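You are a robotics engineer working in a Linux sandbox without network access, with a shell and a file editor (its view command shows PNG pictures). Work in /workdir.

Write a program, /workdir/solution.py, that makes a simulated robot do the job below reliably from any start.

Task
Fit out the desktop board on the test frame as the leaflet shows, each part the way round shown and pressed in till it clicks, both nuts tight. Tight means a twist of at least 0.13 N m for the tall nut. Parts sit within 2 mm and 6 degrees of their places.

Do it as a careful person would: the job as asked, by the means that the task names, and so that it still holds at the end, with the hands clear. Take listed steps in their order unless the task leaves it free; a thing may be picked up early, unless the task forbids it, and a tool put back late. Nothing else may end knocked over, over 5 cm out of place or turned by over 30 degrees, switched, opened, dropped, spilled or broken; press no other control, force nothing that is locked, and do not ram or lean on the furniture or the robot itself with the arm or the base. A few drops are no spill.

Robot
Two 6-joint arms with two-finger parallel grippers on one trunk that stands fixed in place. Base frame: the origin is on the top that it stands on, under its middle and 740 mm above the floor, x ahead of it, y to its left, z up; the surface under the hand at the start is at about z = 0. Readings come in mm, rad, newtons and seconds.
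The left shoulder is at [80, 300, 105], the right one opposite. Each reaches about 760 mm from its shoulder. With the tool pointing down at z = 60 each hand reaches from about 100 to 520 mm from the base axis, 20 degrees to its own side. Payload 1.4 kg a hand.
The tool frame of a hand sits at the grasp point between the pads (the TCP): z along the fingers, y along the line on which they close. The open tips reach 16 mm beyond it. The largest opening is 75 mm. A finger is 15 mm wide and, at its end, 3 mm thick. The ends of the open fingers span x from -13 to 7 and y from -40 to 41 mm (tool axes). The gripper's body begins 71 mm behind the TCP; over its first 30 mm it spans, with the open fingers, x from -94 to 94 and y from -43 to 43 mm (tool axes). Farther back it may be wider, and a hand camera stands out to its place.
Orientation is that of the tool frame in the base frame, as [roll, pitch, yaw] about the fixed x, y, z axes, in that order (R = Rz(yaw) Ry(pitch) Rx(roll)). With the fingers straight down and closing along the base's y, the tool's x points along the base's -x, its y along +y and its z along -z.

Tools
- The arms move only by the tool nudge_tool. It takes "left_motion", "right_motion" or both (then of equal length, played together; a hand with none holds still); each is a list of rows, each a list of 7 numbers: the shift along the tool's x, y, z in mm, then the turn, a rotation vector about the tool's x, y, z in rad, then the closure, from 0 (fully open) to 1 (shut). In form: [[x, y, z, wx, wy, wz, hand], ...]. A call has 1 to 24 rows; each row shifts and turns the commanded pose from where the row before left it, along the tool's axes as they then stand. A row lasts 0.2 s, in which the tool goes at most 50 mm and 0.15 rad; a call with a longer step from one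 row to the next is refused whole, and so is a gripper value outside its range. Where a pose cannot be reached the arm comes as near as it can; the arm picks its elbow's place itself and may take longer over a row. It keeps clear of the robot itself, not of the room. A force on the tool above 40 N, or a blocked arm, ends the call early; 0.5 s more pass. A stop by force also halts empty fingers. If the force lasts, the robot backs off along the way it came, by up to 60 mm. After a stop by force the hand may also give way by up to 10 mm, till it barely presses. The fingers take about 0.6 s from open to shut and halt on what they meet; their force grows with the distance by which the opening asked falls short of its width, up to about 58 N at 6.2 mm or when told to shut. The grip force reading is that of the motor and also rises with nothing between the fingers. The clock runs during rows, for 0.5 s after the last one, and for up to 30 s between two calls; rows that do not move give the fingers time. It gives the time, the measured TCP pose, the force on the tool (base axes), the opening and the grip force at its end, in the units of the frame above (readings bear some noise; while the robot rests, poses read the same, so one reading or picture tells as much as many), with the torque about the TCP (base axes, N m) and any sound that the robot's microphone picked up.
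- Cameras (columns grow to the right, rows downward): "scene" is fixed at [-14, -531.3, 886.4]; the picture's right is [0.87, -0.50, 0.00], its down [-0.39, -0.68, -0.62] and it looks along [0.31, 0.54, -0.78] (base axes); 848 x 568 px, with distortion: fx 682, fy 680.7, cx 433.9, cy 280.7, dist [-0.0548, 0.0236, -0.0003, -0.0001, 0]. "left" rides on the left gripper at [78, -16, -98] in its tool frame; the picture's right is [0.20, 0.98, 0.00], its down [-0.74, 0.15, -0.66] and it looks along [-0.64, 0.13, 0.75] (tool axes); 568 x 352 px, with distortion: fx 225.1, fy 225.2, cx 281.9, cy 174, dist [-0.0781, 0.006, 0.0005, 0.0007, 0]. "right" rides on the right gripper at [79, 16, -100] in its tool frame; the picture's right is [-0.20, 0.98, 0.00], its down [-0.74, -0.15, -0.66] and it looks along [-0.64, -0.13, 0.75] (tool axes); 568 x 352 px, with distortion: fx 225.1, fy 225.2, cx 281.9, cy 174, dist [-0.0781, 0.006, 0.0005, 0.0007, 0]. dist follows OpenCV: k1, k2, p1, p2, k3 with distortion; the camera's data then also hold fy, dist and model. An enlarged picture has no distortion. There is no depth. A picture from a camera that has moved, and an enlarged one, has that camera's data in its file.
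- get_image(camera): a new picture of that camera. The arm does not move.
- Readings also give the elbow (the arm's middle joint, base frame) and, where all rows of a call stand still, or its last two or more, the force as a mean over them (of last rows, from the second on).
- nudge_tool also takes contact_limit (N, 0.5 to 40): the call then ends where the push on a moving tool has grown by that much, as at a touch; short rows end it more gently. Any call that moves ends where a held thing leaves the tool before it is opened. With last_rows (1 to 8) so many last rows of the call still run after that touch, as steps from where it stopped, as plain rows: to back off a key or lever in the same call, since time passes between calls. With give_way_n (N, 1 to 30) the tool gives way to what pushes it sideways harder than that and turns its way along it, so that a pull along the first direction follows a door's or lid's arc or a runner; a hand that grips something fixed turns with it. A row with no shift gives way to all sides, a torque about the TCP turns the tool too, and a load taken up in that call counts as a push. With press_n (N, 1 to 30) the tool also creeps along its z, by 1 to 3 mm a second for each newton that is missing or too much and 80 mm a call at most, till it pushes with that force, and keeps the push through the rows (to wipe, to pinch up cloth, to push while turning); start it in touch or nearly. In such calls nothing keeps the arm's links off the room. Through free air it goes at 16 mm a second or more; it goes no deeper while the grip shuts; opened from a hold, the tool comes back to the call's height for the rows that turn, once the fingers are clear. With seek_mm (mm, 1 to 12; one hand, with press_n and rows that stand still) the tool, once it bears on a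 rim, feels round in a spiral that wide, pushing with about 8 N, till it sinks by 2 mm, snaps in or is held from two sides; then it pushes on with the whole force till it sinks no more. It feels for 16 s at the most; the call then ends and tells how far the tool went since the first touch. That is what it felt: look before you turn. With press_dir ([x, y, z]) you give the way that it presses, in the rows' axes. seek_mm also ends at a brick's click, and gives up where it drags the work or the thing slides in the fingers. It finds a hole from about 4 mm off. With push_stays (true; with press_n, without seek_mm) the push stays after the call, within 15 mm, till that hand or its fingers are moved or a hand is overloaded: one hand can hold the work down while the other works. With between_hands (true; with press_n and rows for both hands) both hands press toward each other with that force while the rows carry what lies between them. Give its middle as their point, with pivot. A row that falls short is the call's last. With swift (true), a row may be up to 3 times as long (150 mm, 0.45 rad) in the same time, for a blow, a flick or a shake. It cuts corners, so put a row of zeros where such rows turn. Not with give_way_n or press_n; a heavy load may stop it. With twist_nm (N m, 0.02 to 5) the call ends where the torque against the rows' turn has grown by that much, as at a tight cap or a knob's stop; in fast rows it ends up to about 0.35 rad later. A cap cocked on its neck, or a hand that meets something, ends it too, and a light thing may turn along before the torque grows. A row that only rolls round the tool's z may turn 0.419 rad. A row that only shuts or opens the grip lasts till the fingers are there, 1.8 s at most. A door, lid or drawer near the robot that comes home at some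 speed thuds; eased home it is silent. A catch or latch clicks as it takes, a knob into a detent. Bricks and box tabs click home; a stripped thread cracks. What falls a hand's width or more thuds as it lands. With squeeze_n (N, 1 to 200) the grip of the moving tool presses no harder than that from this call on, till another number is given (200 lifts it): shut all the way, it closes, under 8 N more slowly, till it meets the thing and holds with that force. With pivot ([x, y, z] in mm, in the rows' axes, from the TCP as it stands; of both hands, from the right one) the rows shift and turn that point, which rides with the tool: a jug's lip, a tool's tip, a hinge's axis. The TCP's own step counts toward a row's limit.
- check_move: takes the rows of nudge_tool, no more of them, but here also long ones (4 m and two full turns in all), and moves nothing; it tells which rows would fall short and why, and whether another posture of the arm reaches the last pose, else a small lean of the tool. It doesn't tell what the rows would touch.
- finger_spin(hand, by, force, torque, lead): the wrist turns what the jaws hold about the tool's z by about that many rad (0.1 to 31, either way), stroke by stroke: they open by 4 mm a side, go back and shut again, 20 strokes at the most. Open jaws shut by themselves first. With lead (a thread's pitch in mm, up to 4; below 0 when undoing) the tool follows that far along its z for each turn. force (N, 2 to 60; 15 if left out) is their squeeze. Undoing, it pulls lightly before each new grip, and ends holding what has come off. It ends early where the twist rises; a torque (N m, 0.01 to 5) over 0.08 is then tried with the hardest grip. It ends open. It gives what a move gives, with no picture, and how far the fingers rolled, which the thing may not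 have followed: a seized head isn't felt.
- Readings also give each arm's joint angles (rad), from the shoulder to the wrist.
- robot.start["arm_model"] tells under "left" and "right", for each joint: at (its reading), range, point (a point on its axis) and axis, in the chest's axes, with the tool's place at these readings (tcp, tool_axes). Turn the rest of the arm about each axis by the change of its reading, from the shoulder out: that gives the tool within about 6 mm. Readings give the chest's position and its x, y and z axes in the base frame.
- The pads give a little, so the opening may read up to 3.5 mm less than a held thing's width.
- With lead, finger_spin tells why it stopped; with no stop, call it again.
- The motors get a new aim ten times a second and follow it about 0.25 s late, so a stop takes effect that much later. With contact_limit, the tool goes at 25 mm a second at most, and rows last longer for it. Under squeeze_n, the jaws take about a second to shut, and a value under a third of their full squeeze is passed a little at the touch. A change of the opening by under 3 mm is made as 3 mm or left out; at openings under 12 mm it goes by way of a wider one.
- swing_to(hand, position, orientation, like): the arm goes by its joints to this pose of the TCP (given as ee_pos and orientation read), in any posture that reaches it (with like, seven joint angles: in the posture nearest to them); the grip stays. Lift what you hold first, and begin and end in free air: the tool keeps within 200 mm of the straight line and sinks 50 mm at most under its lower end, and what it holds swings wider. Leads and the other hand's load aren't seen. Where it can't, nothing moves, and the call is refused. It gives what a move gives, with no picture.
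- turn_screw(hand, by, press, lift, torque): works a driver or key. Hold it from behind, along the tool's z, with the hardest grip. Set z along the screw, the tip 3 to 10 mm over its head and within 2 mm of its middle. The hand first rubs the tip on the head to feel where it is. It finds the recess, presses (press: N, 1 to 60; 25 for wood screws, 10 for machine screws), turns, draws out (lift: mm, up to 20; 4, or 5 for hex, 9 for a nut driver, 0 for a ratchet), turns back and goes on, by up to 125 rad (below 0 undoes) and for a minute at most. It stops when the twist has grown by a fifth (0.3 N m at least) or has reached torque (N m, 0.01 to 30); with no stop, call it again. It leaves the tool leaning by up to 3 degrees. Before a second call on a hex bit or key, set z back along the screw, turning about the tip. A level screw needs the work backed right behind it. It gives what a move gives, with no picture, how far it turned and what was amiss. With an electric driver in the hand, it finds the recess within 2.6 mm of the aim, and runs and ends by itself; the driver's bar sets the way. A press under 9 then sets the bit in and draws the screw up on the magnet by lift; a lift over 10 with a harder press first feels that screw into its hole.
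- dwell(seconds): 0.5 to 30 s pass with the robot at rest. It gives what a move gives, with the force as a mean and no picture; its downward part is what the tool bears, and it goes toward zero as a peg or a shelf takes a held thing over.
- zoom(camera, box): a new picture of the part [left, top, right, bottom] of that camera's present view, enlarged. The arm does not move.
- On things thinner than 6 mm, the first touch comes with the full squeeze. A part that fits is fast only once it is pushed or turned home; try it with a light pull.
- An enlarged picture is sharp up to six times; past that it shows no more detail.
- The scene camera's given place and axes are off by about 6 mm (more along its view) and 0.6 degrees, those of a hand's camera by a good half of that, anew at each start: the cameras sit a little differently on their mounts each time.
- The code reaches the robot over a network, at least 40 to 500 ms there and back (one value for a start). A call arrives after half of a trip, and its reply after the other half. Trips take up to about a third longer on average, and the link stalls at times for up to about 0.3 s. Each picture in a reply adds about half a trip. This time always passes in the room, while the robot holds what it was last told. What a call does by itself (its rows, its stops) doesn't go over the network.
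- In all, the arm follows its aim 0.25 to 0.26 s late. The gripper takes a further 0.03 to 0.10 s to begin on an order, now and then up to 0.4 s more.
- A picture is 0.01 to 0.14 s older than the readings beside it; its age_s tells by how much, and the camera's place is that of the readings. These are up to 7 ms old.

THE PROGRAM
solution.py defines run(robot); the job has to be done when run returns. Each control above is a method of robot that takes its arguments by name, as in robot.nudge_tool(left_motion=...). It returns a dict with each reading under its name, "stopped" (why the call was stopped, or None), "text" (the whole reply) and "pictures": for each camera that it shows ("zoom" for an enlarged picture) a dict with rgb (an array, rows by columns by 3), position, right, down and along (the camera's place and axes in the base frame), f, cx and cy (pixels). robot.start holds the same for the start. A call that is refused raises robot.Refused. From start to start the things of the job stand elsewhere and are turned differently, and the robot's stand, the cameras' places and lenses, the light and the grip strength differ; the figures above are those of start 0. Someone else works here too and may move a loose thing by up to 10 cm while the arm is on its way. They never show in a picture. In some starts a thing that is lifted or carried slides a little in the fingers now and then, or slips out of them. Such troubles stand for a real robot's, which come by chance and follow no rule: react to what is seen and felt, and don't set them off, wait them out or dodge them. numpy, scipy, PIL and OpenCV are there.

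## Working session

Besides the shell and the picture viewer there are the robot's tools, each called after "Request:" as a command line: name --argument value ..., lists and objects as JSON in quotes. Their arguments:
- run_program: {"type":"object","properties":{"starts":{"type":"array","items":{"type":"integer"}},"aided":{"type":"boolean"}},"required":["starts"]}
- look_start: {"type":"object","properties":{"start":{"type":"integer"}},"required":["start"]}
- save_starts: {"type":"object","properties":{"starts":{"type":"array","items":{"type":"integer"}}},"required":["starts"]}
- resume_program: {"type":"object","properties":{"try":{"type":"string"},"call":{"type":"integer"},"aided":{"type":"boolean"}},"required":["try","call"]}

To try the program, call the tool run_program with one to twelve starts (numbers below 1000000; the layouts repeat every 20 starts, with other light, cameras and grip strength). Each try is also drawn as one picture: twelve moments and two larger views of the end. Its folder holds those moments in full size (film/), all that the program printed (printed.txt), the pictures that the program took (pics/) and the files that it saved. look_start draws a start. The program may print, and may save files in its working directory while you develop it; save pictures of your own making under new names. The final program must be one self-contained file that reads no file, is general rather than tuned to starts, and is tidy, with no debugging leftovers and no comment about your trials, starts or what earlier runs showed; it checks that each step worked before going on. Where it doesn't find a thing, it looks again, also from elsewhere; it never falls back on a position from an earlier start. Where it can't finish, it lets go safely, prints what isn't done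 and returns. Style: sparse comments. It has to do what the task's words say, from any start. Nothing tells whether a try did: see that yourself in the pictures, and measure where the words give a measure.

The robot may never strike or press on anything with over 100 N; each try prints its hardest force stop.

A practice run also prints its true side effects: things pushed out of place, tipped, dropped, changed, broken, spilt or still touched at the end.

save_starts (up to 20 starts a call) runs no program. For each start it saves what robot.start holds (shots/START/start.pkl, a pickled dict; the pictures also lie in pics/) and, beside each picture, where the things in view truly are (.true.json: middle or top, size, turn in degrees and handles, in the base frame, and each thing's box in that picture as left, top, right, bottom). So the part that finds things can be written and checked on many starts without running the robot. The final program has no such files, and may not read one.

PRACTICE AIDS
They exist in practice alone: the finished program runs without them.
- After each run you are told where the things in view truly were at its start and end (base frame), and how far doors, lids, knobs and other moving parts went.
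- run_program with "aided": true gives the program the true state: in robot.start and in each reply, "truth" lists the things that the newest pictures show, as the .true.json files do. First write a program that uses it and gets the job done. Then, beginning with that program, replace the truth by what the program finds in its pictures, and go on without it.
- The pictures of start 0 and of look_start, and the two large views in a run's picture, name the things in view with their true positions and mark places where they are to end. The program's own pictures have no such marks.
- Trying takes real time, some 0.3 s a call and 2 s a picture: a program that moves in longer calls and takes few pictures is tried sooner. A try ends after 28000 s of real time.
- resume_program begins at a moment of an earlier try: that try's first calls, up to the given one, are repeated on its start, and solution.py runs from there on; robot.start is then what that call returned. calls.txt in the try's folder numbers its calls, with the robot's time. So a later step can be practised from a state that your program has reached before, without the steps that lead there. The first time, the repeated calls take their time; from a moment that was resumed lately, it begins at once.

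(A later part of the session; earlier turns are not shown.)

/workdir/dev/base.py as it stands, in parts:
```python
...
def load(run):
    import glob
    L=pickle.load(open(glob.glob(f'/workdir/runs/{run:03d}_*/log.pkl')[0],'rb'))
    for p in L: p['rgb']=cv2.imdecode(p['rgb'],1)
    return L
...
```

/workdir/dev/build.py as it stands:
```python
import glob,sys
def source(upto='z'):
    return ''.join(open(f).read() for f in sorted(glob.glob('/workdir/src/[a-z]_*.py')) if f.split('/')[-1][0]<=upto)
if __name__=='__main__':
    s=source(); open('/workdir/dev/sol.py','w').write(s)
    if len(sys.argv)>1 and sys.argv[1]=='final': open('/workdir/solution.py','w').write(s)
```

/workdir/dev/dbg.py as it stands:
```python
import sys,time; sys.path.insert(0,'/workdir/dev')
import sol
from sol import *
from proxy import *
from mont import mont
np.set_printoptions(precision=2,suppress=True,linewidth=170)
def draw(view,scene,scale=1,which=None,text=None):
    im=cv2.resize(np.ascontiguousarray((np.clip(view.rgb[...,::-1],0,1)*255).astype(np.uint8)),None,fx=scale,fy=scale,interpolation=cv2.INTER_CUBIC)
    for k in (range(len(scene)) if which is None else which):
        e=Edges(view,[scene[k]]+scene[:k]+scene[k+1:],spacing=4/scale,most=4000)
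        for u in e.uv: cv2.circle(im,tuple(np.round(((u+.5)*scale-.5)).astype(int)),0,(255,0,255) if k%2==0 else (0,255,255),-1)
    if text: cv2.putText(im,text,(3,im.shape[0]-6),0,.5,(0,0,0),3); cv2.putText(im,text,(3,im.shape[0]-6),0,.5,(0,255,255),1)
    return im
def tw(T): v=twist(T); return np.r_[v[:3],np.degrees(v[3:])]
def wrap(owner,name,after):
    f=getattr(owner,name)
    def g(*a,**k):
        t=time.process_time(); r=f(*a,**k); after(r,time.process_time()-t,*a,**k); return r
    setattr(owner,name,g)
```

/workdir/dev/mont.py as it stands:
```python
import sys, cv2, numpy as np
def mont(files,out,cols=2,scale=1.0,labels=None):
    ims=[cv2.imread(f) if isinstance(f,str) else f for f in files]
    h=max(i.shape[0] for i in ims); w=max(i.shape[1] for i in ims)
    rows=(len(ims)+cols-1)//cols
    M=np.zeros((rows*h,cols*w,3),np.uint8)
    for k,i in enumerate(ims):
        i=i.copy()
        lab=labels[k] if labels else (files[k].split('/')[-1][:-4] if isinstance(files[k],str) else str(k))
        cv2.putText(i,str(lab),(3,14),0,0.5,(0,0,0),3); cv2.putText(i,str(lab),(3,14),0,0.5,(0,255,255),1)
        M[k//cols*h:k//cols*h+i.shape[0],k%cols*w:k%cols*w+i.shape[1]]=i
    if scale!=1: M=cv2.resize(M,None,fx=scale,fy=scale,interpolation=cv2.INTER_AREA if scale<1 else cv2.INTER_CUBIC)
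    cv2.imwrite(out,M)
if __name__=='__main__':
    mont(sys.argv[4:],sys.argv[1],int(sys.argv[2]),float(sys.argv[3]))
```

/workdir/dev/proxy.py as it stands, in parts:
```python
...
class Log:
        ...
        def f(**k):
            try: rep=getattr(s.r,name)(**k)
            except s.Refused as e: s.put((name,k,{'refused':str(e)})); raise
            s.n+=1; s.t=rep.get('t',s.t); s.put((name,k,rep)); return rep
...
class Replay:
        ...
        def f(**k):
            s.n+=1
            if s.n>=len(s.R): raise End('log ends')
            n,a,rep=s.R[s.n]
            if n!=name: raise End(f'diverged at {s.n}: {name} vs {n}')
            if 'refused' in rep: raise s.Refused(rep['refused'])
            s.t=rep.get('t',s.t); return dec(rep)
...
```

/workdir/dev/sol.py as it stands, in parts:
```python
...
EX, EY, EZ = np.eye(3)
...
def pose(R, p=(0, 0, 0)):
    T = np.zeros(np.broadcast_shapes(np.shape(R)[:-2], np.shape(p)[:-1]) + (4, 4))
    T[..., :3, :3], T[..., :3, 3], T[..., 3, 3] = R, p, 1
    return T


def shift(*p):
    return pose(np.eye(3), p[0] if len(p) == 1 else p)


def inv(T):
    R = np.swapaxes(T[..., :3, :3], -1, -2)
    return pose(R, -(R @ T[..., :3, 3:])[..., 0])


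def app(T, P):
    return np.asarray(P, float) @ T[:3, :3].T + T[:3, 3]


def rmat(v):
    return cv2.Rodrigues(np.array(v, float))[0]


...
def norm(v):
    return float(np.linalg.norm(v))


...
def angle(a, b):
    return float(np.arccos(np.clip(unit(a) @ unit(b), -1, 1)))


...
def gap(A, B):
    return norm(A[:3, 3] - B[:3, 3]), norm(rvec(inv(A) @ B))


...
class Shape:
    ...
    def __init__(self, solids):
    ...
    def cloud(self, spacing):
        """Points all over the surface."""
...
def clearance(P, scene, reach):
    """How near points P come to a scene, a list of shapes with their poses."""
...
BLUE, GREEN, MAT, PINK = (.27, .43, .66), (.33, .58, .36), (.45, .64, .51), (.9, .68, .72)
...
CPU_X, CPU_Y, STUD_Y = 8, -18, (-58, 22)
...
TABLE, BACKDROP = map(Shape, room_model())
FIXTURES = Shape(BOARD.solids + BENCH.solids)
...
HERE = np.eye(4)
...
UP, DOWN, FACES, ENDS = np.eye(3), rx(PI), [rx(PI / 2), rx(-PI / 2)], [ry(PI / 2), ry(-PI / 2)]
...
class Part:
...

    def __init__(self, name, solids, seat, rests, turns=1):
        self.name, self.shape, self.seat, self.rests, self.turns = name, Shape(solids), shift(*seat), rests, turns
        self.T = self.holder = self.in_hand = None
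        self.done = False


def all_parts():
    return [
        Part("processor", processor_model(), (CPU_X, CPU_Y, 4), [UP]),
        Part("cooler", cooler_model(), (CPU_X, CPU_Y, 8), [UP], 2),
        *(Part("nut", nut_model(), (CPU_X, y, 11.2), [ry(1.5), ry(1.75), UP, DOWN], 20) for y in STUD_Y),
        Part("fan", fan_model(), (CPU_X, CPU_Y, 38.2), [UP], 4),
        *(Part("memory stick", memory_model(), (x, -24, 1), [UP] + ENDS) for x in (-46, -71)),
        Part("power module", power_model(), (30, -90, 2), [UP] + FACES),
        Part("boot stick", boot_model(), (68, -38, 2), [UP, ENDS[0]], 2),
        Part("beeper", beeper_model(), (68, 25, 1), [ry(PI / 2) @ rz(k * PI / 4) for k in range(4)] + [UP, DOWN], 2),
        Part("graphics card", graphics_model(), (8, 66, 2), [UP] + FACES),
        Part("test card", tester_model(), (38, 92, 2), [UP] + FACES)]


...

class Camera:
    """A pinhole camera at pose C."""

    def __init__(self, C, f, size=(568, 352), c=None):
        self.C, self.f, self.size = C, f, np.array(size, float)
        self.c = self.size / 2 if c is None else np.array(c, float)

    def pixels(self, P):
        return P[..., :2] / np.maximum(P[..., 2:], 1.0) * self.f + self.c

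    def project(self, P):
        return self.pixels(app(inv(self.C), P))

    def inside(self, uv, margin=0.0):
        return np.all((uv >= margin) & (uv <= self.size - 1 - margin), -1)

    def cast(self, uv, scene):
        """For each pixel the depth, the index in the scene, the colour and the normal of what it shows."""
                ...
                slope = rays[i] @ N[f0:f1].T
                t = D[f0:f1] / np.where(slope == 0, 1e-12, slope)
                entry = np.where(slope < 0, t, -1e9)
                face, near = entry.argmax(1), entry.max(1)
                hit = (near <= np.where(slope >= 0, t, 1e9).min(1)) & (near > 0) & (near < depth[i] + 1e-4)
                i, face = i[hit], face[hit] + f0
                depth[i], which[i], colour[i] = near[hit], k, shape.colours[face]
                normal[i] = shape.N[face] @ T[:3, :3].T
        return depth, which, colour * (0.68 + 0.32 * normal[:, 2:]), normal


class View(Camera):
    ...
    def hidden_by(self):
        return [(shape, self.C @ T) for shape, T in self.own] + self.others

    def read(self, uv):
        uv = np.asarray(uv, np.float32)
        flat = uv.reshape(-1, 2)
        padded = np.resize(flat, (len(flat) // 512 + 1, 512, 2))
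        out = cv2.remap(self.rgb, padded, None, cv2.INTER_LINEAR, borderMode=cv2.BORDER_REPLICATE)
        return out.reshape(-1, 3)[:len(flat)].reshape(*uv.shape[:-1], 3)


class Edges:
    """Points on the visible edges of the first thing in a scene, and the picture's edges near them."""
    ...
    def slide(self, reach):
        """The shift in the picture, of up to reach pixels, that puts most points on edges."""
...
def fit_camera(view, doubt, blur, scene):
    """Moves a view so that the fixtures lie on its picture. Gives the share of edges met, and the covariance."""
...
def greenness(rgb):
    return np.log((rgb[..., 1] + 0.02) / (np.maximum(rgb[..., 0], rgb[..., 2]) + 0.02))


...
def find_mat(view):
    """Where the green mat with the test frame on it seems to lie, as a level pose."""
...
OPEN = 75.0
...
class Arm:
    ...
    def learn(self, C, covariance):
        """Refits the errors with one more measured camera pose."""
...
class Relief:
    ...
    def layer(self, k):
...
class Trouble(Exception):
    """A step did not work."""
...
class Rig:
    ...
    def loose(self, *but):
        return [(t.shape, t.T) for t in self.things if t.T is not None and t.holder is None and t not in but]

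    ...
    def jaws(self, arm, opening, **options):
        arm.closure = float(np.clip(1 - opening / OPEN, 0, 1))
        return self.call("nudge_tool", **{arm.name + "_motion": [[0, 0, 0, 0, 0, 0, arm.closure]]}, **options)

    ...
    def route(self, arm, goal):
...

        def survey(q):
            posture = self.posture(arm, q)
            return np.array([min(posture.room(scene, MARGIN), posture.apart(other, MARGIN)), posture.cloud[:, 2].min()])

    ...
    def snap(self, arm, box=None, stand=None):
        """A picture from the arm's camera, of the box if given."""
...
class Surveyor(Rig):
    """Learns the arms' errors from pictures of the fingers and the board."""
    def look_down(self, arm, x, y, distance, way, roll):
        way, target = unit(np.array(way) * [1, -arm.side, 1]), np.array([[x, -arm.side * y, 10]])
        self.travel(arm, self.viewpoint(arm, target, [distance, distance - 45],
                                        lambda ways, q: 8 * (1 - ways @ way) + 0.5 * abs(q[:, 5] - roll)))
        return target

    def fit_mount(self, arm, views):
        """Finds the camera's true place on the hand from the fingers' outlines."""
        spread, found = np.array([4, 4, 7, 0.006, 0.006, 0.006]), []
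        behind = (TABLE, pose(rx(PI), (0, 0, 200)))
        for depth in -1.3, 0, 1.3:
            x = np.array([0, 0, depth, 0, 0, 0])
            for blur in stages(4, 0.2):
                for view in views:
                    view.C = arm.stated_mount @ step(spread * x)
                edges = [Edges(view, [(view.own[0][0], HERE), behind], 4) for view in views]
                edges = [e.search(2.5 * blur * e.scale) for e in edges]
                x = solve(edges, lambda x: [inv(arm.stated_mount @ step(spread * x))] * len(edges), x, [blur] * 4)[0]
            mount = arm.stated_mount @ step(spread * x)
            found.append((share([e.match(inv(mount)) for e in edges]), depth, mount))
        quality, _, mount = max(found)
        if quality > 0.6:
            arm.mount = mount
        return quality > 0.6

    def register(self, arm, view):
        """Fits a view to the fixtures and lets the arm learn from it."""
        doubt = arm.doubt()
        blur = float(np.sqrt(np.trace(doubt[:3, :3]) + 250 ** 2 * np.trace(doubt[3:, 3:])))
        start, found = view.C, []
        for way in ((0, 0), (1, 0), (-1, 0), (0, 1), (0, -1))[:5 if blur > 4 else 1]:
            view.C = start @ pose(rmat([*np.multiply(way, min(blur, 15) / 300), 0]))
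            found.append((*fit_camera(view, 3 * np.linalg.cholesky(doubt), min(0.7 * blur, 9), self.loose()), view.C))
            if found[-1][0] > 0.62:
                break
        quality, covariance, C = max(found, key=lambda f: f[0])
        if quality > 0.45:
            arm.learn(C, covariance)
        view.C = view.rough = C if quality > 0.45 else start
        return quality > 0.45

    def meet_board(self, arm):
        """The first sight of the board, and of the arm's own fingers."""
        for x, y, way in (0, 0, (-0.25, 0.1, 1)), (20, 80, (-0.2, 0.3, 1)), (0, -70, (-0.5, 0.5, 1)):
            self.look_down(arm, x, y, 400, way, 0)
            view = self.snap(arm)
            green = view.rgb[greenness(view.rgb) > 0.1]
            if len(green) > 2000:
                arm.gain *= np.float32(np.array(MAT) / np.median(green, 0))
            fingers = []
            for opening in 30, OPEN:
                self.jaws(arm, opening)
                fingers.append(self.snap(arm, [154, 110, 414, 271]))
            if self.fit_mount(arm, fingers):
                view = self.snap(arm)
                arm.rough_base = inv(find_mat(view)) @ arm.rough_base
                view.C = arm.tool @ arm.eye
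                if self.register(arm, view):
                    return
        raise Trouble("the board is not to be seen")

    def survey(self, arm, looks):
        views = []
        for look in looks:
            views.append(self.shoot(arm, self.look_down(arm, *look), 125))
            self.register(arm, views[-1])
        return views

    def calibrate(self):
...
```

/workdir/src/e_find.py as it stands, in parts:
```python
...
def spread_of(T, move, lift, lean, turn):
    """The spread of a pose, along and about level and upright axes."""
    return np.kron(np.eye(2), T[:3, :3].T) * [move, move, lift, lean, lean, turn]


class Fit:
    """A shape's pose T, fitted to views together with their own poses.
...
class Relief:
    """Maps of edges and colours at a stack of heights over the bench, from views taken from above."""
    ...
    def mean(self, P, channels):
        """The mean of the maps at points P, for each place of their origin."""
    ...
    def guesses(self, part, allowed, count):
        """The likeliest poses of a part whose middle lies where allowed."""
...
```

Request:
run_program --starts '[4,6,7,9,10,13,14,15,18]'

```text
start 4: the program ran to its end; ended at 86 s after 56 calls; force stops 0; side effects: none; picture: runs/009_start4/film.png
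truly, at the start (base frame, mm): finned cooler middle [390.0, 150.0, 25.0], turned -90.0 degrees; tall nut middle [127.0, 165.0, 7.0], turned 141.0 degrees; tall nut middle [174.0, 231.0, 15.0], turned 96.0 degrees; cooler fan middle [390.0, 265.0, 16.0], turned -90.0 degrees; red memory stick middle [320.0, 200.0, 24.0], turned -90.0 degrees; red memory stick middle [270.0, 200.0, 24.0], turned -90.0 degrees; graphics card middle [174.0, -274.0, 16.0], turned -96.0 degrees; red test card middle [363.0, -300.0, 36.0], turned -90.0 degrees; power module middle [270.0, -361.0, 14.0], turned 18.0 degrees; beeper middle [325.0, -414.0, 14.0], turned -78.0 degrees; yellow boot stick middle [235.0, -365.0, 32.0], turned -90.0 degrees; rumpled work t-shirt middle [542.0, -257.0, 44.0], its own corners (two of the hem, then the upper outer ends) [[448.0, -265.0, 3.0], [552.0, -239.0, 2.0], [461.0, -386.0, 12.0], [473.0, -198.0, 1.0]], the middle of its top edge [652.0, -289.0, 5.0], 12% lying open; desktop leaflet middle [554.0, 165.0, 133.0], turned -92.0 degrees; test frame middle [305.0, -50.0, 29.0], turned -90.0 degrees; green work board middle [295.0, -50.0, 11.0], turned -90.0 degrees; folded work t-shirt middle [361.0, -634.0, 9.0], turned -91.0 degrees
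truly, at the end (base frame, mm): desktop processor middle [210.0, 125.0, 18.0], turned -90.0 degrees; finned cooler middle [390.0, 150.0, 25.0], turned -90.0 degrees; tall nut middle [174.0, 231.0, 15.0], turned 96.0 degrees; cooler fan middle [390.0, 265.0, 16.0], turned -90.0 degrees; red memory stick middle [320.0, 200.0, 24.0], turned -90.0 degrees; red memory stick middle [270.0, 200.0, 24.0], turned -90.0 degrees; graphics card middle [174.0, -274.0, 16.0], turned -96.0 degrees; red test card middle [363.0, -300.0, 36.0], turned -90.0 degrees; power module middle [270.0, -361.0, 14.0], turned 18.0 degrees; beeper middle [325.0, -414.0, 14.0], turned -78.0 degrees; yellow boot stick middle [235.0, -365.0, 32.0], turned -90.0 degrees; folded work t-shirt middle [344.0, -639.0, 29.0], turned -89.0 degrees; folded work t-shirt middle [361.0, -634.0, 9.0], turned -91.0 degrees; rumpled work t-shirt middle [542.0, -257.0, 44.0], its own corners (two of the hem, then the upper outer ends) [[448.0, -265.0, 3.0], [552.0, -239.0, 2.0], [461.0, -386.0, 12.0], [473.0, -198.0, 1.0]], the middle of its top edge [652.0, -289.0, 5.0], 12% lying open; desktop leaflet middle [554.0, 165.0, 133.0], turned -92.0 degrees; test frame middle [305.0, -50.0, 29.0], turned -90.0 degrees
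85.9 77.09232640266418 [10, 10]

start 6: the program ran to its end; ended at 110 s after 56 calls; force stops 0; side effects: none; picture: runs/009_start6/film.png
truly, at the start (base frame, mm): desktop processor middle [260.0, 75.0, 18.0], turned -90.0 degrees; finned cooler middle [456.0, 120.0, 25.0], turned 51.0 degrees; tall nut middle [223.0, -44.0, 15.0], turned -129.0 degrees; tall nut middle [232.0, 277.0, 14.0], turned 91.0 degrees; cooler fan middle [457.0, 246.0, 16.0], turned -180.0 degrees; red memory stick middle [370.0, 150.0, 24.0], turned -90.0 degrees; red memory stick middle [320.0, 150.0, 24.0], turned -90.0 degrees; graphics card middle [294.0, -296.0, 15.0], turned 1.0 degrees; red test card middle [413.0, -350.0, 36.0], turned -90.0 degrees; power module middle [217.0, -415.0, 14.0], turned 148.0 degrees; beeper middle [223.0, -491.0, 6.0], turned 28.0 degrees; yellow boot stick middle [285.0, -415.0, 32.0], turned -90.0 degrees; rumpled work t-shirt middle [592.0, -307.0, 44.0], its own corners (two of the hem, then the upper outer ends) [[498.0, -315.0, 3.0], [602.0, -289.0, 2.0], [511.0, -436.0, 12.0], [523.0, -248.0, 1.0]], the middle of its top edge [702.0, -339.0, 5.0], 12% lying open; test frame middle [355.0, -100.0, 29.0], turned -90.0 degrees; green work board middle [345.0, -100.0, 11.0], turned -90.0 degrees; desktop leaflet middle [632.0, 71.0, 133.0], turned -92.0 degrees
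truly, at the end (base frame, mm): desktop processor middle [260.0, 75.0, 18.0], turned -90.0 degrees; finned cooler middle [456.0, 120.0, 25.0], turned 51.0 degrees; tall nut middle [223.0, -44.0, 15.0], turned -129.0 degrees; tall nut middle [232.0, 277.0, 14.0], turned 91.0 degrees; cooler fan middle [457.0, 246.0, 16.0], turned -180.0 degrees; red memory stick middle [370.0, 150.0, 24.0], turned -90.0 degrees; red memory stick middle [320.0, 150.0, 24.0], turned -90.0 degrees; graphics card middle [294.0, -296.0, 15.0], turned 1.0 degrees; red test card middle [413.0, -350.0, 36.0], turned -90.0 degrees; power module middle [217.0, -415.0, 14.0], turned 148.0 degrees; beeper middle [223.0, -491.0, 6.0], turned 28.0 degrees; yellow boot stick middle [285.0, -415.0, 32.0], turned -90.0 degrees; folded work t-shirt middle [394.0, -689.0, 29.0], turned -89.0 degrees; rumpled work t-shirt middle [592.0, -307.0, 44.0], its own corners (two of the hem, then the upper outer ends) [[498.0, -315.0, 3.0], [602.0, -289.0, 2.0], [511.0, -436.0, 12.0], [523.0, -248.0, 1.0]], the middle of its top edge [702.0, -339.0, 5.0], 12% lying open; folded work t-shirt middle [411.0, -684.0, 9.0], turned -91.0 degrees; test frame middle [355.0, -100.0, 29.0], turned -90.0 degrees
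109.9 86.42798566818237 [10, 10]

start 7: the program ran to its end; ended at 107 s after 55 calls; force stops 0; side effects: none; picture: runs/009_start7/film.png
truly, at the start (base frame, mm): desktop processor middle [260.0, 125.0, 18.0], turned -90.0 degrees; finned cooler middle [440.0, 150.0, 25.0], turned -90.0 degrees; tall nut middle [224.0, 305.0, 15.0], turned -8.0 degrees; tall nut middle [383.0, 314.0, 15.0], turned 15.0 degrees; cooler fan middle [440.0, 253.0, 16.0], turned 139.0 degrees; red memory stick middle [370.0, 200.0, 24.0], turned -90.0 degrees; red memory stick middle [320.0, 200.0, 24.0], turned -90.0 degrees; graphics card middle [379.0, -398.0, 17.0], turned 71.0 degrees; red test card middle [413.0, -300.0, 36.0], turned -90.0 degrees; power module middle [225.0, -209.0, 14.0], turned 51.0 degrees; beeper middle [403.0, -206.0, 14.0], turned -48.0 degrees; yellow boot stick middle [285.0, -365.0, 32.0], turned -90.0 degrees; rumpled work t-shirt middle [592.0, -257.0, 44.0], its own corners (two of the hem, then the upper outer ends) [[498.0, -265.0, 3.0], [602.0, -239.0, 2.0], [511.0, -386.0, 12.0], [523.0, -198.0, 1.0]], the middle of its top edge [702.0, -289.0, 5.0], 12% lying open; test frame middle [355.0, -50.0, 29.0], turned -90.0 degrees; green work board middle [345.0, -50.0, 11.0], turned -90.0 degrees; desktop leaflet middle [621.0, 86.0, 133.0], turned -91.0 degrees
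truly, at the end (base frame, mm): desktop processor middle [260.0, 125.0, 18.0], turned -90.0 degrees; finned cooler middle [440.0, 150.0, 25.0], turned -90.0 degrees; tall nut middle [224.0, 305.0, 15.0], turned -8.0 degrees; tall nut middle [383.0, 314.0, 15.0], turned 15.0 degrees; cooler fan middle [440.0, 253.0, 16.0], turned 139.0 degrees; red memory stick middle [370.0, 200.0, 24.0], turned -90.0 degrees; red memory stick middle [320.0, 200.0, 24.0], turned -90.0 degrees; graphics card middle [379.0, -398.0, 17.0], turned 71.0 degrees; red test card middle [413.0, -300.0, 36.0], turned -90.0 degrees; power module middle [225.0, -209.0, 14.0], turned 51.0 degrees; beeper middle [403.0, -206.0, 14.0], turned -48.0 degrees; yellow boot stick middle [285.0, -365.0, 32.0], turned -90.0 degrees; folded work t-shirt middle [394.0, -639.0, 29.0], turned -89.0 degrees; folded work t-shirt middle [411.0, -634.0, 9.0], turned -91.0 degrees; rumpled work t-shirt middle [592.0, -257.0, 44.0], its own corners (two of the hem, then the upper outer ends) [[498.0, -265.0, 3.0], [602.0, -239.0, 2.0], [511.0, -386.0, 12.0], [523.0, -198.0, 1.0]], the middle of its top edge [702.0, -289.0, 5.0], 12% lying open; test frame middle [355.0, -50.0, 29.0], turned -90.0 degrees
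106.9 93.59519028663635 [3, 10]

start 9: the program ran to its end; ended at 125 s after 65 calls; force stops 0; side effects: none; picture: runs/009_start9/film.png
truly, at the start (base frame, mm): desktop processor middle [260.0, 75.0, 18.0], turned -90.0 degrees; finned cooler middle [440.0, 100.0, 25.0], turned -90.0 degrees; tall nut middle [354.0, 289.0, 12.0], turned 90.0 degrees; tall nut middle [202.0, 150.0, 12.0], turned -136.0 degrees; cooler fan middle [440.0, 215.0, 16.0], turned -90.0 degrees; red memory stick middle [370.0, 150.0, 24.0], turned -90.0 degrees; red memory stick middle [320.0, 150.0, 24.0], turned -90.0 degrees; graphics card middle [235.0, -325.0, 15.0], turned -58.0 degrees; red test card middle [413.0, -350.0, 36.0], turned -90.0 degrees; power module middle [371.0, -386.0, 14.0], turned -72.0 degrees; beeper middle [473.0, -446.0, 14.0], turned 17.0 degrees; yellow boot stick middle [285.0, -415.0, 32.0], turned -90.0 degrees; rumpled work t-shirt middle [592.0, -307.0, 44.0], its own corners (two of the hem, then the upper outer ends) [[498.0, -315.0, 3.0], [602.0, -289.0, 2.0], [511.0, -436.0, 12.0], [523.0, -248.0, 1.0]], the middle of its top edge [702.0, -339.0, 5.0], 12% lying open; test frame middle [355.0, -100.0, 29.0], turned -90.0 degrees; green work board middle [345.0, -100.0, 11.0], turned -90.0 degrees; desktop leaflet middle [601.0, 49.0, 133.0], turned -90.0 degrees
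truly, at the end (base frame, mm): desktop processor middle [260.0, 75.0, 18.0], turned -90.0 degrees; finned cooler middle [440.0, 100.0, 25.0], turned -90.0 degrees; tall nut middle [354.0, 289.0, 12.0], turned 90.0 degrees; tall nut middle [202.0, 150.0, 12.0], turned -136.0 degrees; cooler fan middle [440.0, 215.0, 16.0], turned -90.0 degrees; red memory stick middle [370.0, 150.0, 24.0], turned -90.0 degrees; red memory stick middle [320.0, 150.0, 24.0], turned -90.0 degrees; graphics card middle [235.0, -325.0, 15.0], turned -58.0 degrees; red test card middle [413.0, -350.0, 36.0], turned -90.0 degrees; power module middle [371.0, -386.0, 14.0], turned -72.0 degrees; beeper middle [473.0, -446.0, 14.0], turned 17.0 degrees; yellow boot stick middle [285.0, -415.0, 32.0], turned -90.0 degrees; folded work t-shirt middle [394.0, -689.0, 29.0], turned -89.0 degrees; rumpled work t-shirt middle [592.0, -307.0, 44.0], its own corners (two of the hem, then the upper outer ends) [[498.0, -315.0, 3.0], [602.0, -289.0, 2.0], [511.0, -436.0, 12.0], [523.0, -248.0, 1.0]], the middle of its top edge [702.0, -339.0, 5.0], 12% lying open; folded work t-shirt middle [411.0, -684.0, 9.0], turned -91.0 degrees; test frame middle [355.0, -100.0, 29.0], turned -90.0 degrees
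125.2 102.64926886558533 [10, 10]

start 10: the program ran to its end; ended at 95 s after 56 calls; force stops 0; side effects: none; picture: runs/009_start10/film.png
truly, at the start (base frame, mm): desktop processor middle [260.0, 175.0, 18.0], turned -90.0 degrees; finned cooler middle [440.0, 200.0, 25.0], turned -90.0 degrees; tall nut middle [187.0, 194.0, 7.0], turned -30.0 degrees; tall nut middle [212.0, 47.0, 13.0], turned -101.0 degrees; cooler fan middle [440.0, 315.0, 16.0], turned -90.0 degrees; red memory stick middle [370.0, 250.0, 24.0], turned -90.0 degrees; red memory stick middle [320.0, 250.0, 24.0], turned -90.0 degrees; graphics card middle [240.0, -200.0, 16.0], turned -180.0 degrees; red test card middle [413.0, -250.0, 36.0], turned -90.0 degrees; power module middle [329.0, -279.0, 14.0], turned -144.0 degrees; beeper middle [231.0, -299.0, 14.0], turned 70.0 degrees; yellow boot stick middle [285.0, -315.0, 32.0], turned -90.0 degrees; rumpled work t-shirt middle [592.0, -207.0, 44.0], its own corners (two of the hem, then the upper outer ends) [[498.0, -215.0, 3.0], [602.0, -189.0, 2.0], [511.0, -336.0, 12.0], [523.0, -148.0, 1.0]], the middle of its top edge [702.0, -239.0, 5.0], 12% lying open; desktop leaflet middle [617.0, 194.0, 133.0], turned -87.0 degrees; folded work t-shirt middle [394.0, -589.0, 29.0], turned -89.0 degrees; folded work t-shirt middle [411.0, -584.0, 9.0], turned -91.0 degrees
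truly, at the end (base frame, mm): desktop processor middle [260.0, 175.0, 18.0], turned -90.0 degrees; finned cooler middle [440.0, 200.0, 25.0], turned -90.0 degrees; tall nut middle [187.0, 194.0, 7.0], turned -30.0 degrees; tall nut middle [212.0, 47.0, 13.0], turned -101.0 degrees; cooler fan middle [440.0, 315.0, 16.0], turned -90.0 degrees; red memory stick middle [370.0, 250.0, 24.0], turned -90.0 degrees; red memory stick middle [320.0, 250.0, 24.0], turned -90.0 degrees; graphics card middle [240.0, -200.0, 16.0], turned -180.0 degrees; red test card middle [413.0, -250.0, 36.0], turned -90.0 degrees; power module middle [329.0, -279.0, 14.0], turned -144.0 degrees; beeper middle [231.0, -299.0, 14.0], turned 70.0 degrees; yellow boot stick middle [285.0, -315.0, 32.0], turned -90.0 degrees; folded work t-shirt middle [394.0, -589.0, 29.0], turned -89.0 degrees; folded work t-shirt middle [411.0, -584.0, 9.0], turned -91.0 degrees; desktop leaflet middle [617.0, 194.0, 133.0], turned -87.0 degrees; rumpled work t-shirt middle [592.0, -207.0, 44.0], its own corners (two of the hem, then the upper outer ends) [[498.0, -215.0, 3.0], [602.0, -189.0, 2.0], [511.0, -336.0, 12.0], [523.0, -148.0, 1.0]], the middle of its top edge [702.0, -239.0, 5.0], 12% lying open
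95.1 81.84900403022766 [10, 10]

start 13: the program ran to its end; ended at 87 s after 56 calls; force stops 0; side effects: none; picture: runs/009_start13/film.png
truly, at the start (base frame, mm): desktop processor middle [260.0, 75.0, 18.0], turned -90.0 degrees; finned cooler middle [440.0, 100.0, 25.0], turned -90.0 degrees; tall nut middle [220.0, 242.0, 15.0], turned 178.0 degrees; tall nut middle [365.0, 290.0, 11.0], turned 158.0 degrees; cooler fan middle [452.0, 248.0, 16.0], turned -23.0 degrees; red memory stick middle [370.0, 150.0, 24.0], turned -90.0 degrees; red memory stick middle [320.0, 150.0, 24.0], turned -90.0 degrees; graphics card middle [208.0, -377.0, 16.0], turned 95.0 degrees; red test card middle [413.0, -350.0, 36.0], turned -90.0 degrees; power module middle [281.0, -294.0, 14.0], turned 133.0 degrees; beeper middle [339.0, -452.0, 14.0], turned 77.0 degrees; yellow boot stick middle [285.0, -415.0, 32.0], turned -90.0 degrees; rumpled work t-shirt middle [592.0, -307.0, 44.0], its own corners (two of the hem, then the upper outer ends) [[498.0, -315.0, 3.0], [602.0, -289.0, 2.0], [511.0, -436.0, 12.0], [523.0, -248.0, 1.0]], the middle of its top edge [702.0, -339.0, 5.0], 12% lying open; test frame middle [355.0, -100.0, 29.0], turned -90.0 degrees; green work board middle [345.0, -100.0, 11.0], turned -90.0 degrees; desktop leaflet middle [618.0, 43.0, 133.0], turned -92.0 degrees
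truly, at the end (base frame, mm): desktop processor middle [260.0, 75.0, 18.0], turned -90.0 degrees; finned cooler middle [440.0, 100.0, 25.0], turned -90.0 degrees; tall nut middle [220.0, 242.0, 15.0], turned 178.0 degrees; tall nut middle [365.0, 290.0, 11.0], turned 158.0 degrees; cooler fan middle [452.0, 248.0, 16.0], turned -23.0 degrees; red memory stick middle [370.0, 150.0, 24.0], turned -90.0 degrees; red memory stick middle [320.0, 150.0, 24.0], turned -90.0 degrees; graphics card middle [208.0, -377.0, 16.0], turned 95.0 degrees; red test card middle [413.0, -350.0, 36.0], turned -90.0 degrees; power module middle [281.0, -294.0, 14.0], turned 133.0 degrees; beeper middle [339.0, -452.0, 14.0], turned 77.0 degrees; yellow boot stick middle [285.0, -415.0, 32.0], turned -90.0 degrees; folded work t-shirt middle [394.0, -689.0, 29.0], turned -89.0 degrees; folded work t-shirt middle [411.0, -684.0, 9.0], turned -91.0 degrees; rumpled work t-shirt middle [592.0, -307.0, 44.0], its own corners (two of the hem, then the upper outer ends) [[498.0, -315.0, 3.0], [602.0, -289.0, 2.0], [511.0, -436.0, 12.0], [523.0, -248.0, 1.0]], the middle of its top edge [702.0, -339.0, 5.0], 12% lying open; test frame middle [355.0, -100.0, 29.0], turned -90.0 degrees
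86.5 75.56156182289124 [10, 10]

start 14: the program ran to its end; ended at 86 s after 56 calls; force stops 0; side effects: none; picture: runs/009_start14/film.png
truly, at the start (base frame, mm): desktop processor middle [260.0, 75.0, 18.0], turned -90.0 degrees; finned cooler middle [440.0, 100.0, 25.0], turned -90.0 degrees; tall nut middle [246.0, 188.0, 15.0], turned -107.0 degrees; tall nut middle [453.0, 277.0, 14.0], turned 50.0 degrees; cooler fan middle [440.0, 215.0, 16.0], turned -90.0 degrees; red memory stick middle [370.0, 150.0, 24.0], turned -90.0 degrees; red memory stick middle [320.0, 150.0, 24.0], turned -90.0 degrees; graphics card middle [204.0, -189.0, 16.0], turned 177.0 degrees; red test card middle [413.0, -350.0, 36.0], turned -90.0 degrees; power module middle [230.0, -392.0, 14.0], turned 145.0 degrees; beeper middle [180.0, -49.0, 6.0], turned -151.0 degrees; yellow boot stick middle [285.0, -415.0, 32.0], turned -90.0 degrees; rumpled work t-shirt middle [592.0, -307.0, 44.0], its own corners (two of the hem, then the upper outer ends) [[498.0, -315.0, 3.0], [602.0, -289.0, 2.0], [511.0, -436.0, 12.0], [523.0, -248.0, 1.0]], the middle of its top edge [702.0, -339.0, 5.0], 12% lying open; test frame middle [355.0, -100.0, 29.0], turned -90.0 degrees; green work board middle [345.0, -100.0, 11.0], turned -90.0 degrees; desktop leaflet middle [626.0, 84.0, 133.0], turned -90.0 degrees
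truly, at the end (base frame, mm): desktop processor middle [260.0, 75.0, 18.0], turned -90.0 degrees; finned cooler middle [440.0, 100.0, 25.0], turned -90.0 degrees; tall nut middle [246.0, 188.0, 15.0], turned -107.0 degrees; tall nut middle [453.0, 277.0, 14.0], turned 50.0 degrees; cooler fan middle [440.0, 215.0, 16.0], turned -90.0 degrees; red memory stick middle [370.0, 150.0, 24.0], turned -90.0 degrees; red memory stick middle [320.0, 150.0, 24.0], turned -90.0 degrees; graphics card middle [204.0, -189.0, 16.0], turned 177.0 degrees; red test card middle [413.0, -350.0, 36.0], turned -90.0 degrees; power module middle [230.0, -392.0, 14.0], turned 145.0 degrees; beeper middle [180.0, -49.0, 6.0], turned -151.0 degrees; yellow boot stick middle [285.0, -415.0, 32.0], turned -90.0 degrees; folded work t-shirt middle [394.0, -689.0, 29.0], turned -89.0 degrees; folded work t-shirt middle [411.0, -684.0, 9.0], turned -91.0 degrees; rumpled work t-shirt middle [592.0, -307.0, 44.0], its own corners (two of the hem, then the upper outer ends) [[498.0, -315.0, 3.0], [602.0, -289.0, 2.0], [511.0, -436.0, 12.0], [523.0, -248.0, 1.0]], the middle of its top edge [702.0, -339.0, 5.0], 12% lying open; test frame middle [355.0, -100.0, 29.0], turned -90.0 degrees
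85.5 78.9418454170227 [10, 10]

start 15: the program ran to its end; ended at 100 s after 57 calls; force stops 0; side effects: none; picture: runs/009_start15/film.png
truly, at the start (base frame, mm): desktop processor middle [260.0, 175.0, 18.0], turned -90.0 degrees; finned cooler middle [445.0, 233.0, 25.0], turned 169.0 degrees; tall nut middle [237.0, 286.0, 15.0], turned -121.0 degrees; tall nut middle [283.0, 405.0, 7.0], turned 34.0 degrees; cooler fan middle [464.0, 337.0, 16.0], turned -55.0 degrees; red memory stick middle [370.0, 250.0, 24.0], turned -90.0 degrees; red memory stick middle [320.0, 250.0, 24.0], turned -90.0 degrees; graphics card middle [208.0, -310.0, 15.0], turned 180.0 degrees; red test card middle [413.0, -250.0, 36.0], turned -90.0 degrees; power module middle [428.0, -377.0, 14.0], turned -87.0 degrees; beeper middle [271.0, -144.0, 14.0], turned 52.0 degrees; yellow boot stick middle [285.0, -315.0, 32.0], turned -90.0 degrees; rumpled work t-shirt middle [592.0, -207.0, 44.0], its own corners (two of the hem, then the upper outer ends) [[498.0, -215.0, 3.0], [602.0, -189.0, 2.0], [511.0, -336.0, 12.0], [523.0, -148.0, 1.0]], the middle of its top edge [702.0, -239.0, 5.0], 12% lying open; desktop leaflet middle [627.0, 117.0, 133.0], turned -92.0 degrees; folded work t-shirt middle [394.0, -589.0, 29.0], turned -89.0 degrees; folded work t-shirt middle [411.0, -584.0, 9.0], turned -91.0 degrees
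truly, at the end (base frame, mm): desktop processor middle [260.0, 175.0, 18.0], turned -90.0 degrees; finned cooler middle [445.0, 233.0, 25.0], turned 169.0 degrees; tall nut middle [237.0, 286.0, 15.0], turned -121.0 degrees; tall nut middle [283.0, 405.0, 7.0], turned 34.0 degrees; cooler fan middle [464.0, 337.0, 16.0], turned -55.0 degrees; red memory stick middle [370.0, 250.0, 24.0], turned -90.0 degrees; red memory stick middle [320.0, 250.0, 24.0], turned -90.0 degrees; graphics card middle [208.0, -310.0, 15.0], turned 180.0 degrees; red test card middle [413.0, -250.0, 36.0], turned -90.0 degrees; power module middle [428.0, -377.0, 14.0], turned -87.0 degrees; beeper middle [271.0, -144.0, 14.0], turned 52.0 degrees; yellow boot stick middle [285.0, -315.0, 32.0], turned -90.0 degrees; folded work t-shirt middle [394.0, -589.0, 29.0], turned -89.0 degrees; folded work t-shirt middle [411.0, -584.0, 9.0], turned -91.0 degrees; rumpled work t-shirt middle [592.0, -207.0, 44.0], its own corners (two of the hem, then the upper outer ends) [[498.0, -215.0, 3.0], [602.0, -189.0, 2.0], [511.0, -336.0, 12.0], [523.0, -148.0, 1.0]], the middle of its top edge [702.0, -239.0, 5.0], 12% lying open
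100.0 86.99059915542603 [10, 10]

start 18: the program ran to its end; ended at 111 s after 57 calls; force stops 0; side effects: none; picture: runs/009_start18/film.png
truly, at the start (base frame, mm): desktop processor middle [260.0, 175.0, 18.0], turned -90.0 degrees; finned cooler middle [440.0, 200.0, 25.0], turned -90.0 degrees; tall nut middle [215.0, 354.0, 15.0], turned 157.0 degrees; tall nut middle [217.0, 40.0, 15.0], turned -154.0 degrees; cooler fan middle [416.0, 323.0, 16.0], turned -7.0 degrees; red memory stick middle [370.0, 250.0, 24.0], turned -90.0 degrees; red memory stick middle [320.0, 250.0, 24.0], turned -90.0 degrees; graphics card middle [201.0, -307.0, 15.0], turned 180.0 degrees; red test card middle [413.0, -250.0, 36.0], turned -90.0 degrees; power module middle [224.0, -172.0, 14.0], turned -163.0 degrees; beeper middle [467.0, -186.0, 14.0], turned 41.0 degrees; yellow boot stick middle [285.0, -315.0, 32.0], turned -90.0 degrees; rumpled work t-shirt middle [592.0, -207.0, 44.0], its own corners (two of the hem, then the upper outer ends) [[498.0, -215.0, 3.0], [602.0, -189.0, 2.0], [511.0, -336.0, 12.0], [523.0, -148.0, 1.0]], the middle of its top edge [702.0, -239.0, 5.0], 12% lying open; desktop leaflet middle [627.0, 162.0, 133.0], turned -91.0 degrees; folded work t-shirt middle [394.0, -589.0, 29.0], turned -89.0 degrees; folded work t-shirt middle [411.0, -584.0, 9.0], turned -91.0 degrees
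truly, at the end (base frame, mm): desktop processor middle [260.0, 175.0, 18.0], turned -90.0 degrees; finned cooler middle [440.0, 200.0, 25.0], turned -90.0 degrees; tall nut middle [215.0, 354.0, 15.0], turned 157.0 degrees; tall nut middle [217.0, 40.0, 15.0], turned -154.0 degrees; cooler fan middle [416.0, 323.0, 16.0], turned -7.0 degrees; red memory stick middle [370.0, 250.0, 24.0], turned -90.0 degrees; red memory stick middle [320.0, 250.0, 24.0], turned -90.0 degrees; graphics card middle [201.0, -307.0, 15.0], turned 180.0 degrees; red test card middle [413.0, -250.0, 36.0], turned -90.0 degrees; power module middle [224.0, -172.0, 14.0], turned -163.0 degrees; beeper middle [467.0, -186.0, 14.0], turned 41.0 degrees; yellow boot stick middle [285.0, -315.0, 32.0], turned -90.0 degrees; folded work t-shirt middle [394.0, -589.0, 29.0], turned -89.0 degrees; folded work t-shirt middle [411.0, -584.0, 9.0], turned -91.0 degrees; rumpled work t-shirt middle [592.0, -207.0, 44.0], its own corners (two of the hem, then the upper outer ends) [[498.0, -215.0, 3.0], [602.0, -189.0, 2.0], [511.0, -336.0, 12.0], [523.0, -148.0, 1.0]], the middle of its top edge [702.0, -239.0, 5.0], 12% lying open; desktop leaflet middle [627.0, 162.0, 133.0], turned -91.0 degrees
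110.9 92.4778618812561 [10, 10]
```

```bash
cd /workdir && rm -f .gitignore && cd src && mv f_survey.py h_survey.py; mv e_rig.py g_rig.py; mv d_arm.py f_arm.py; mv c_vision.py d_vision.py; ls
python3 - <<'E'
import re
s=open('d_vision.py').read()
s=s.replace('''        return depth, which, colour * (0.68 + 0.32 * normal[:, 2:]), normal''','''        return depth, which, colour * shading(normal), normal''')
s=s.replace('''class Camera:
''','''def shading(normals):
    return 0.68 + 0.32 * normals[:, 2:]


class Camera:
''')
open('d_vision.py','w').write(s)
s=open('c_parts.py').read()
s=s.replace("def __init__(self, name, solids, seat, rests, turns=1):","def __init__(self, name, solids, seat, rests, turns=1, lifts=(0,)):").replace("        self.T = self.holder","        self.lifts = lifts\n        self.T = self.holder").replace("(CPU_X, CPU_Y, 4), [UP])","(CPU_X, CPU_Y, 4), [UP], lifts=(0, 8))")
open('c_parts.py','w').write(s)
s=open('h_survey.py').read()
a=s.index('    def register'); b=s.index('    def survey')
s=s[:a]+'''    def register(self, arm, view):
        """Fits a view to the fixtures and lets the arm learn from it."""
        start, doubt, found = view.C, arm.doubt(), []
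        edges = Edges(view, [(FIXTURES, HERE)] + self.loose() + view.hidden_by())
        slid = edges.slide(22 * edges.scale)[::-1] * [1, -1] / view.f
        for turn in (0, 0), slid, (0.04, 0), (-0.04, 0), (0, 0.04), (0, -0.04):
            blur = float(np.sqrt(np.trace(doubt[:3, :3]) + 250 ** 2 * np.trace(doubt[3:, 3:])))
            view.C = start @ pose(rmat([*turn, 0]))
            found.append((*fit_camera(view, 3 * np.linalg.cholesky(doubt), min(0.7 * blur, 8), self.loose()), view.C))
            if found[-1][0] > 0.66:
                break
            doubt = doubt + np.diag(np.repeat([3, 0.01], 3) ** 2)
        quality, covariance, C = max(found, key=lambda f: f[0])
        if quality > 0.56:
            arm.learn(C, covariance)
        view.C = view.rough = C if quality > 0.56 else start
        return quality > 0.56

    def meet_board(self, arm):
        """The first sight of the board, and of the arm's own fingers."""
        for way in (-0.25, 0.1, 1), (-0.2, 0.4, 1), (-0.6, 0.3, 1), (-0.3, -0.1, 1), (0, 0.7, 1):
            self.look_down(arm, 0, 0, 380, way, 0)
            view = self.snap(arm)
            green = view.rgb[greenness(view.rgb) > 0.1]
            if len(green) > 2000:
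                arm.gain *= np.float32(np.array(MAT) / np.median(green, 0))
            if arm.mount is arm.stated_mount and not self.fit_mount(arm):
                continue
            view = self.snap(arm)
            mat = find_mat(view)
            arm.rough_base = inv(mat) @ arm.rough_base
            view.C = arm.tool @ arm.eye
            if norm(mat[:3, 3]) < 45 and self.register(arm, view):
                return
        raise Trouble("the board is not to be seen")

'''+s[b:]
s=s.replace('''    def fit_mount(self, arm, views):
        """Finds the camera's true place on the hand from the fingers' outlines."""
        spread, found = np.array([4, 4, 7, 0.006, 0.006, 0.006]), []
''','''    def fit_mount(self, arm):
        """Finds the camera's true place on the hand from the fingers' outlines."""
        spread, views, found = np.array([4, 4, 7, 0.006, 0.006, 0.006]), [], []
        for opening in 30, OPEN:
            self.jaws(arm, opening)
            views.append(self.snap(arm, [154, 110, 414, 271]))
''')
open('h_survey.py','w').write(s)
E
cd ..; cp dev/sol.py dev/sol_old.py
cat > dev/mk_survey.py <<'E'
# survey.pkl for the older runs, by replay with the old code
import sys,glob,os; sys.path.insert(0,'/workdir/dev')
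from dbg import *
for d in glob.glob('/workdir/runs/00[78]_*'):
    if os.path.exists(d+'/survey.pkl') or d.endswith('start7') or d.endswith('start9'): continue
    r=Surveyor(Replay(d+'/calls.pkl'))
    try: V=r.calibrate()
    except End as e: print(d,e); continue
    for v in V: v.arm=v.arm.name; v.rgb=v.rgb.astype(np.float16)
    pickle.dump((V,r.left,r.right),open(d+'/survey.pkl','wb')); print(d,[len(a.sightings) for a in r.arms],flush=True)
E
time python3 dev/mk_survey.py; python3 dev/build.py; df -h /workdir | tail -1
```

```text
a_geom.py
b_models.py
c_parts.py
d_vision.py
e_find.py
f_arm.py
g_rig.py
h_survey.py
/workdir/runs/007_start1 [10, 10]
/workdir/runs/008_start8 [10, 10]
/workdir/runs/008_start16 [10, 10]
/workdir/runs/008_start19 [10, 10]
/workdir/runs/008_start17 [10, 10]
/workdir/runs/008_start3 [10, 10]
/workdir/runs/008_start5 [10, 10]
/workdir/runs/007_start2 [10, 10]
/workdir/runs/008_start12 [10, 10]
/workdir/runs/007_start0 [10, 10]
/workdir/runs/008_start11 [10, 10]
/dev/vda        252G  2.9G   79G   4% /
real	0m56.472s
user	0m56.045s
sys	0m0.642s
```

```bash
cd /workdir && cat >> src/e_find.py <<'E'


def best_views(views, shape, T, scene, count):
    """The views that show a thing best."""
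    P, rated = app(T, shape.cloud(shape.radius / 2)), []
    for view in views:
        Q = app(inv(view.C), P)
        uv = view.pixels(Q)
        shown = np.mean(view.inside(uv, 4) & (view.cast(uv, scene + view.hidden_by())[0] > Q[:, 2] - 4))
        if shown > 0.15:
            rated.append((shown * view.f * (view.C[2, 3] - T[2, 3]) / norm(Q.mean(0)) ** 2, view))
    return [view for _, view in sorted(rated, key=lambda r: -r[0])[:count]]


def search(part, relief, allowed, scene, count=7):
    """Fits of a part at its likeliest places, the best first."""
    fits = []
    for score, T in relief.guesses(part, allowed, count):
        views = best_views(relief.views, part.shape, T, scene, 3)
        if views:
            fit = Fit(part.shape, T, spread_of(T, 3, 3, 0.08, 0.12), views, scene, 2.5, finest=0.7)
            room = clearance(app(fit.T, part.shape.cloud(4)), scene + [(FIXTURES, HERE), (TABLE, HERE)], 20)
            fit.score, fit.room = score, room
            fit.quality *= np.interp(room, [-7, -3, 4, 10], [0.4, 1, 1, 0.5])
            fits.append(fit)
    return sorted(fits, key=lambda fit: -fit.quality)
E
python3 dev/build.py; cat > dev/det.py <<'E'
import sys,glob,json; sys.path.insert(0,'/workdir/dev')
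from dbg import *
def survey(n):
    f=sorted(glob.glob(f'/workdir/runs/*_start{n}/survey.pkl'))[-1]
    V,L,R=pickle.load(open(f,'rb'))
    for v in V: v.rgb=v.rgb.astype(np.float32)
    return V,L,R
def truth(n):
    T={}
    for f in glob.glob(f'/workdir/shots/{n}/pics/*.true.json'):
        for th in json.load(open(f))['things']: T[th['name'],tuple(th['centre'])]=th
    B=[np.array(c)+[70,315,0] for (m,c) in T if 'boot' in m] or [np.array(c)+[95,-175,0] for (m,c) in T if 'processor' in m]; B=B[0]; B[2]=29.5
    return [(m,np.array(c)-B,th) for (m,c),th in T.items()]
KEY={'processor':'processor','cooler':'finned','nut':'nut','fan':'fan','memory stick':'memory','power module':'power','boot stick':'boot','beeper':'beeper','graphics card':'graphics','test card':'test card'}
def detect(n,verbose=True):
    V,L,R=survey(n); TR=truth(n); t=time.time()
    rel=Relief(V,(-240,-460),(160,460)); P=rel.P
    allowed=np.float32((abs(P[...,0])>100)|(abs(P[...,1])>118))
    parts=all_parts(); scene=[]; out=[]
    for p in sorted(parts,key=lambda p:-np.prod(p.shape.high-p.shape.low)):
        al=allowed.copy()
        for o in parts:
            if o.T is not None and o.name==p.name: al*=np.linalg.norm(P[...,:2]-app(o.T,o.shape.centre)[:2],axis=-1)>12
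        F=search(p,rel,al,scene); f=F[0]; p.T=f.T; p.fit=f; scene=scene+[(p.shape,p.T)]
        c=app(f.T,p.shape.centre); tr=[(norm(c-x),th) for m,x,th in TR if KEY[p.name] in m]
        d,th=min(tr,key=lambda a:a[0]) if tr else (-1,{'tilt':-1})
        tilt=np.degrees(angle(f.T[:3,2],EZ))
        other=[g for g in F if gap(g.T@shift(p.shape.centre),f.T@shift(p.shape.centre))[0]>12]
        bad=d>5 or abs(tilt-th['tilt'])>8
        out.append(f"{p.name[:4]}{'!' if bad else ''} {f.quality:.2f}/{other[0].quality if other else 0:.2f}"+(f"(d{d:.0f} t{tilt:.0f}/{th['tilt']} s{f.score:.2f} e{f.edges:.2f} c{f.colours:.2f})" if bad or verbose else ''))
    print(n,f'{time.time()-t:.0f}s',' '.join(out),flush=True)
    pickle.dump([p.T for p in parts],open(f'/workdir/dev/det/{n}.pkl','wb'))
    return parts,V,rel
if __name__=='__main__':
    for n in sys.argv[1:]: detect(int(n),len(sys.argv)<3)
E
mkdir -p dev/det; python3 dev/det.py 0
```

```text
0 15s cool 0.71/0.26(d1 t1/0 s0.26 e0.87 c0.66) grap! 0.56/0.33(d6 t89/90 s0.43 e0.80 c0.61) fan 0.63/0.16(d0 t2/0 s0.34 e0.90 c0.49) memo 0.59/0.53(d1 t5/0 s0.46 e0.85 c0.48) memo 0.53/0.40(d1 t4/0 s0.45 e0.78 c0.46) test! 0.14/0.14(d651 t3/4 s0.24 e0.31 c0.21) powe 0.52/0.38(d1 t93/90 s0.32 e0.79 c0.44) nut 0.63/0.38(d0 t83/85 s0.37 e0.85 c0.54) nut! 0.38/0.38(d563 t91/105 s0.30 e0.63 c0.37) boot 0.33/0.19(d1 t2/0 s0.22 e0.63 c0.28) proc 0.57/0.20(d2 t2/0 s0.38 e0.72 c0.63) beep! 0.36/0.14(d8 t174/90 s0.23 e0.63 c0.33)
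```

```bash
cd /workdir && cat > dev/det2.py <<'E'
import sys; sys.path.insert(0,'/workdir/dev')
from det import *
def crop(v,shape,T,scene,text=None,size=(300,220),plain=False):
    uv=v.project(app(T,shape.V)); c=(uv.min(0)+uv.max(0))/2; s=min(np.array(size)/(np.ptp(uv,axis=0)*1.25+14))
    w=copy.copy(v); M=np.array([[s,0,size[0]/2-s*c[0]],[0,s,size[1]/2-s*c[1]]])
    w.rgb=cv2.warpAffine(v.rgb,M,size,flags=cv2.INTER_CUBIC); w.f=v.f*s; w.c=v.c*s+M[:,2]; w.size=np.array(size,float)
    return draw(w,[(shape,T)]+scene+v.hidden_by(),1,[] if plain else [0],text)
if __name__=='__main__':
    n=int(sys.argv[1]); parts,V,rel=detect(n,False); ims=[]
    for p in parts:
        ims.append(crop(p.fit.views[0],p.shape,p.T,[(FIXTURES,HERE)],f'{p.name} {p.fit.quality:.2f}'))
    L=rel.layer(2); m=np.dstack([L[:6].max(0)]*3); 
    mont(ims,'/tmp/a.png',4,1)
    W=np.zeros(rel.P.shape,np.float32); w=1e-3
    for v,s in zip(V,rel.sources):
        f=cv2.remap(s,v.project(rel.P+6*EZ).astype(np.float32),None,1); W+=f[...,:3]*f[...,3:]; w=w+f[...,3:]
    o=np.vstack([np.uint8(np.clip(W/w,0,1)[...,::-1]*255)[::-1,::-1],m[::-1,::-1]]); cv2.imwrite('/tmp/b.png',cv2.resize(o,None,fx=2,fy=2))
E
rm -f /tmp/a.png; python3 dev/det2.py 0
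```

```text
0 15s cool 0.71/0.26 grap! 0.56/0.33(d6 t89/90 s0.43 e0.80 c0.61) fan 0.63/0.16 memo 0.59/0.53 memo 0.53/0.40 test! 0.14/0.14(d651 t3/4 s0.24 e0.31 c0.21) powe 0.52/0.38 nut 0.63/0.38 nut! 0.38/0.38(d563 t91/105 s0.30 e0.63 c0.37) boot 0.33/0.19 proc 0.57/0.20 beep! 0.36/0.14(d8 t174/90 s0.23 e0.63 c0.33)
```

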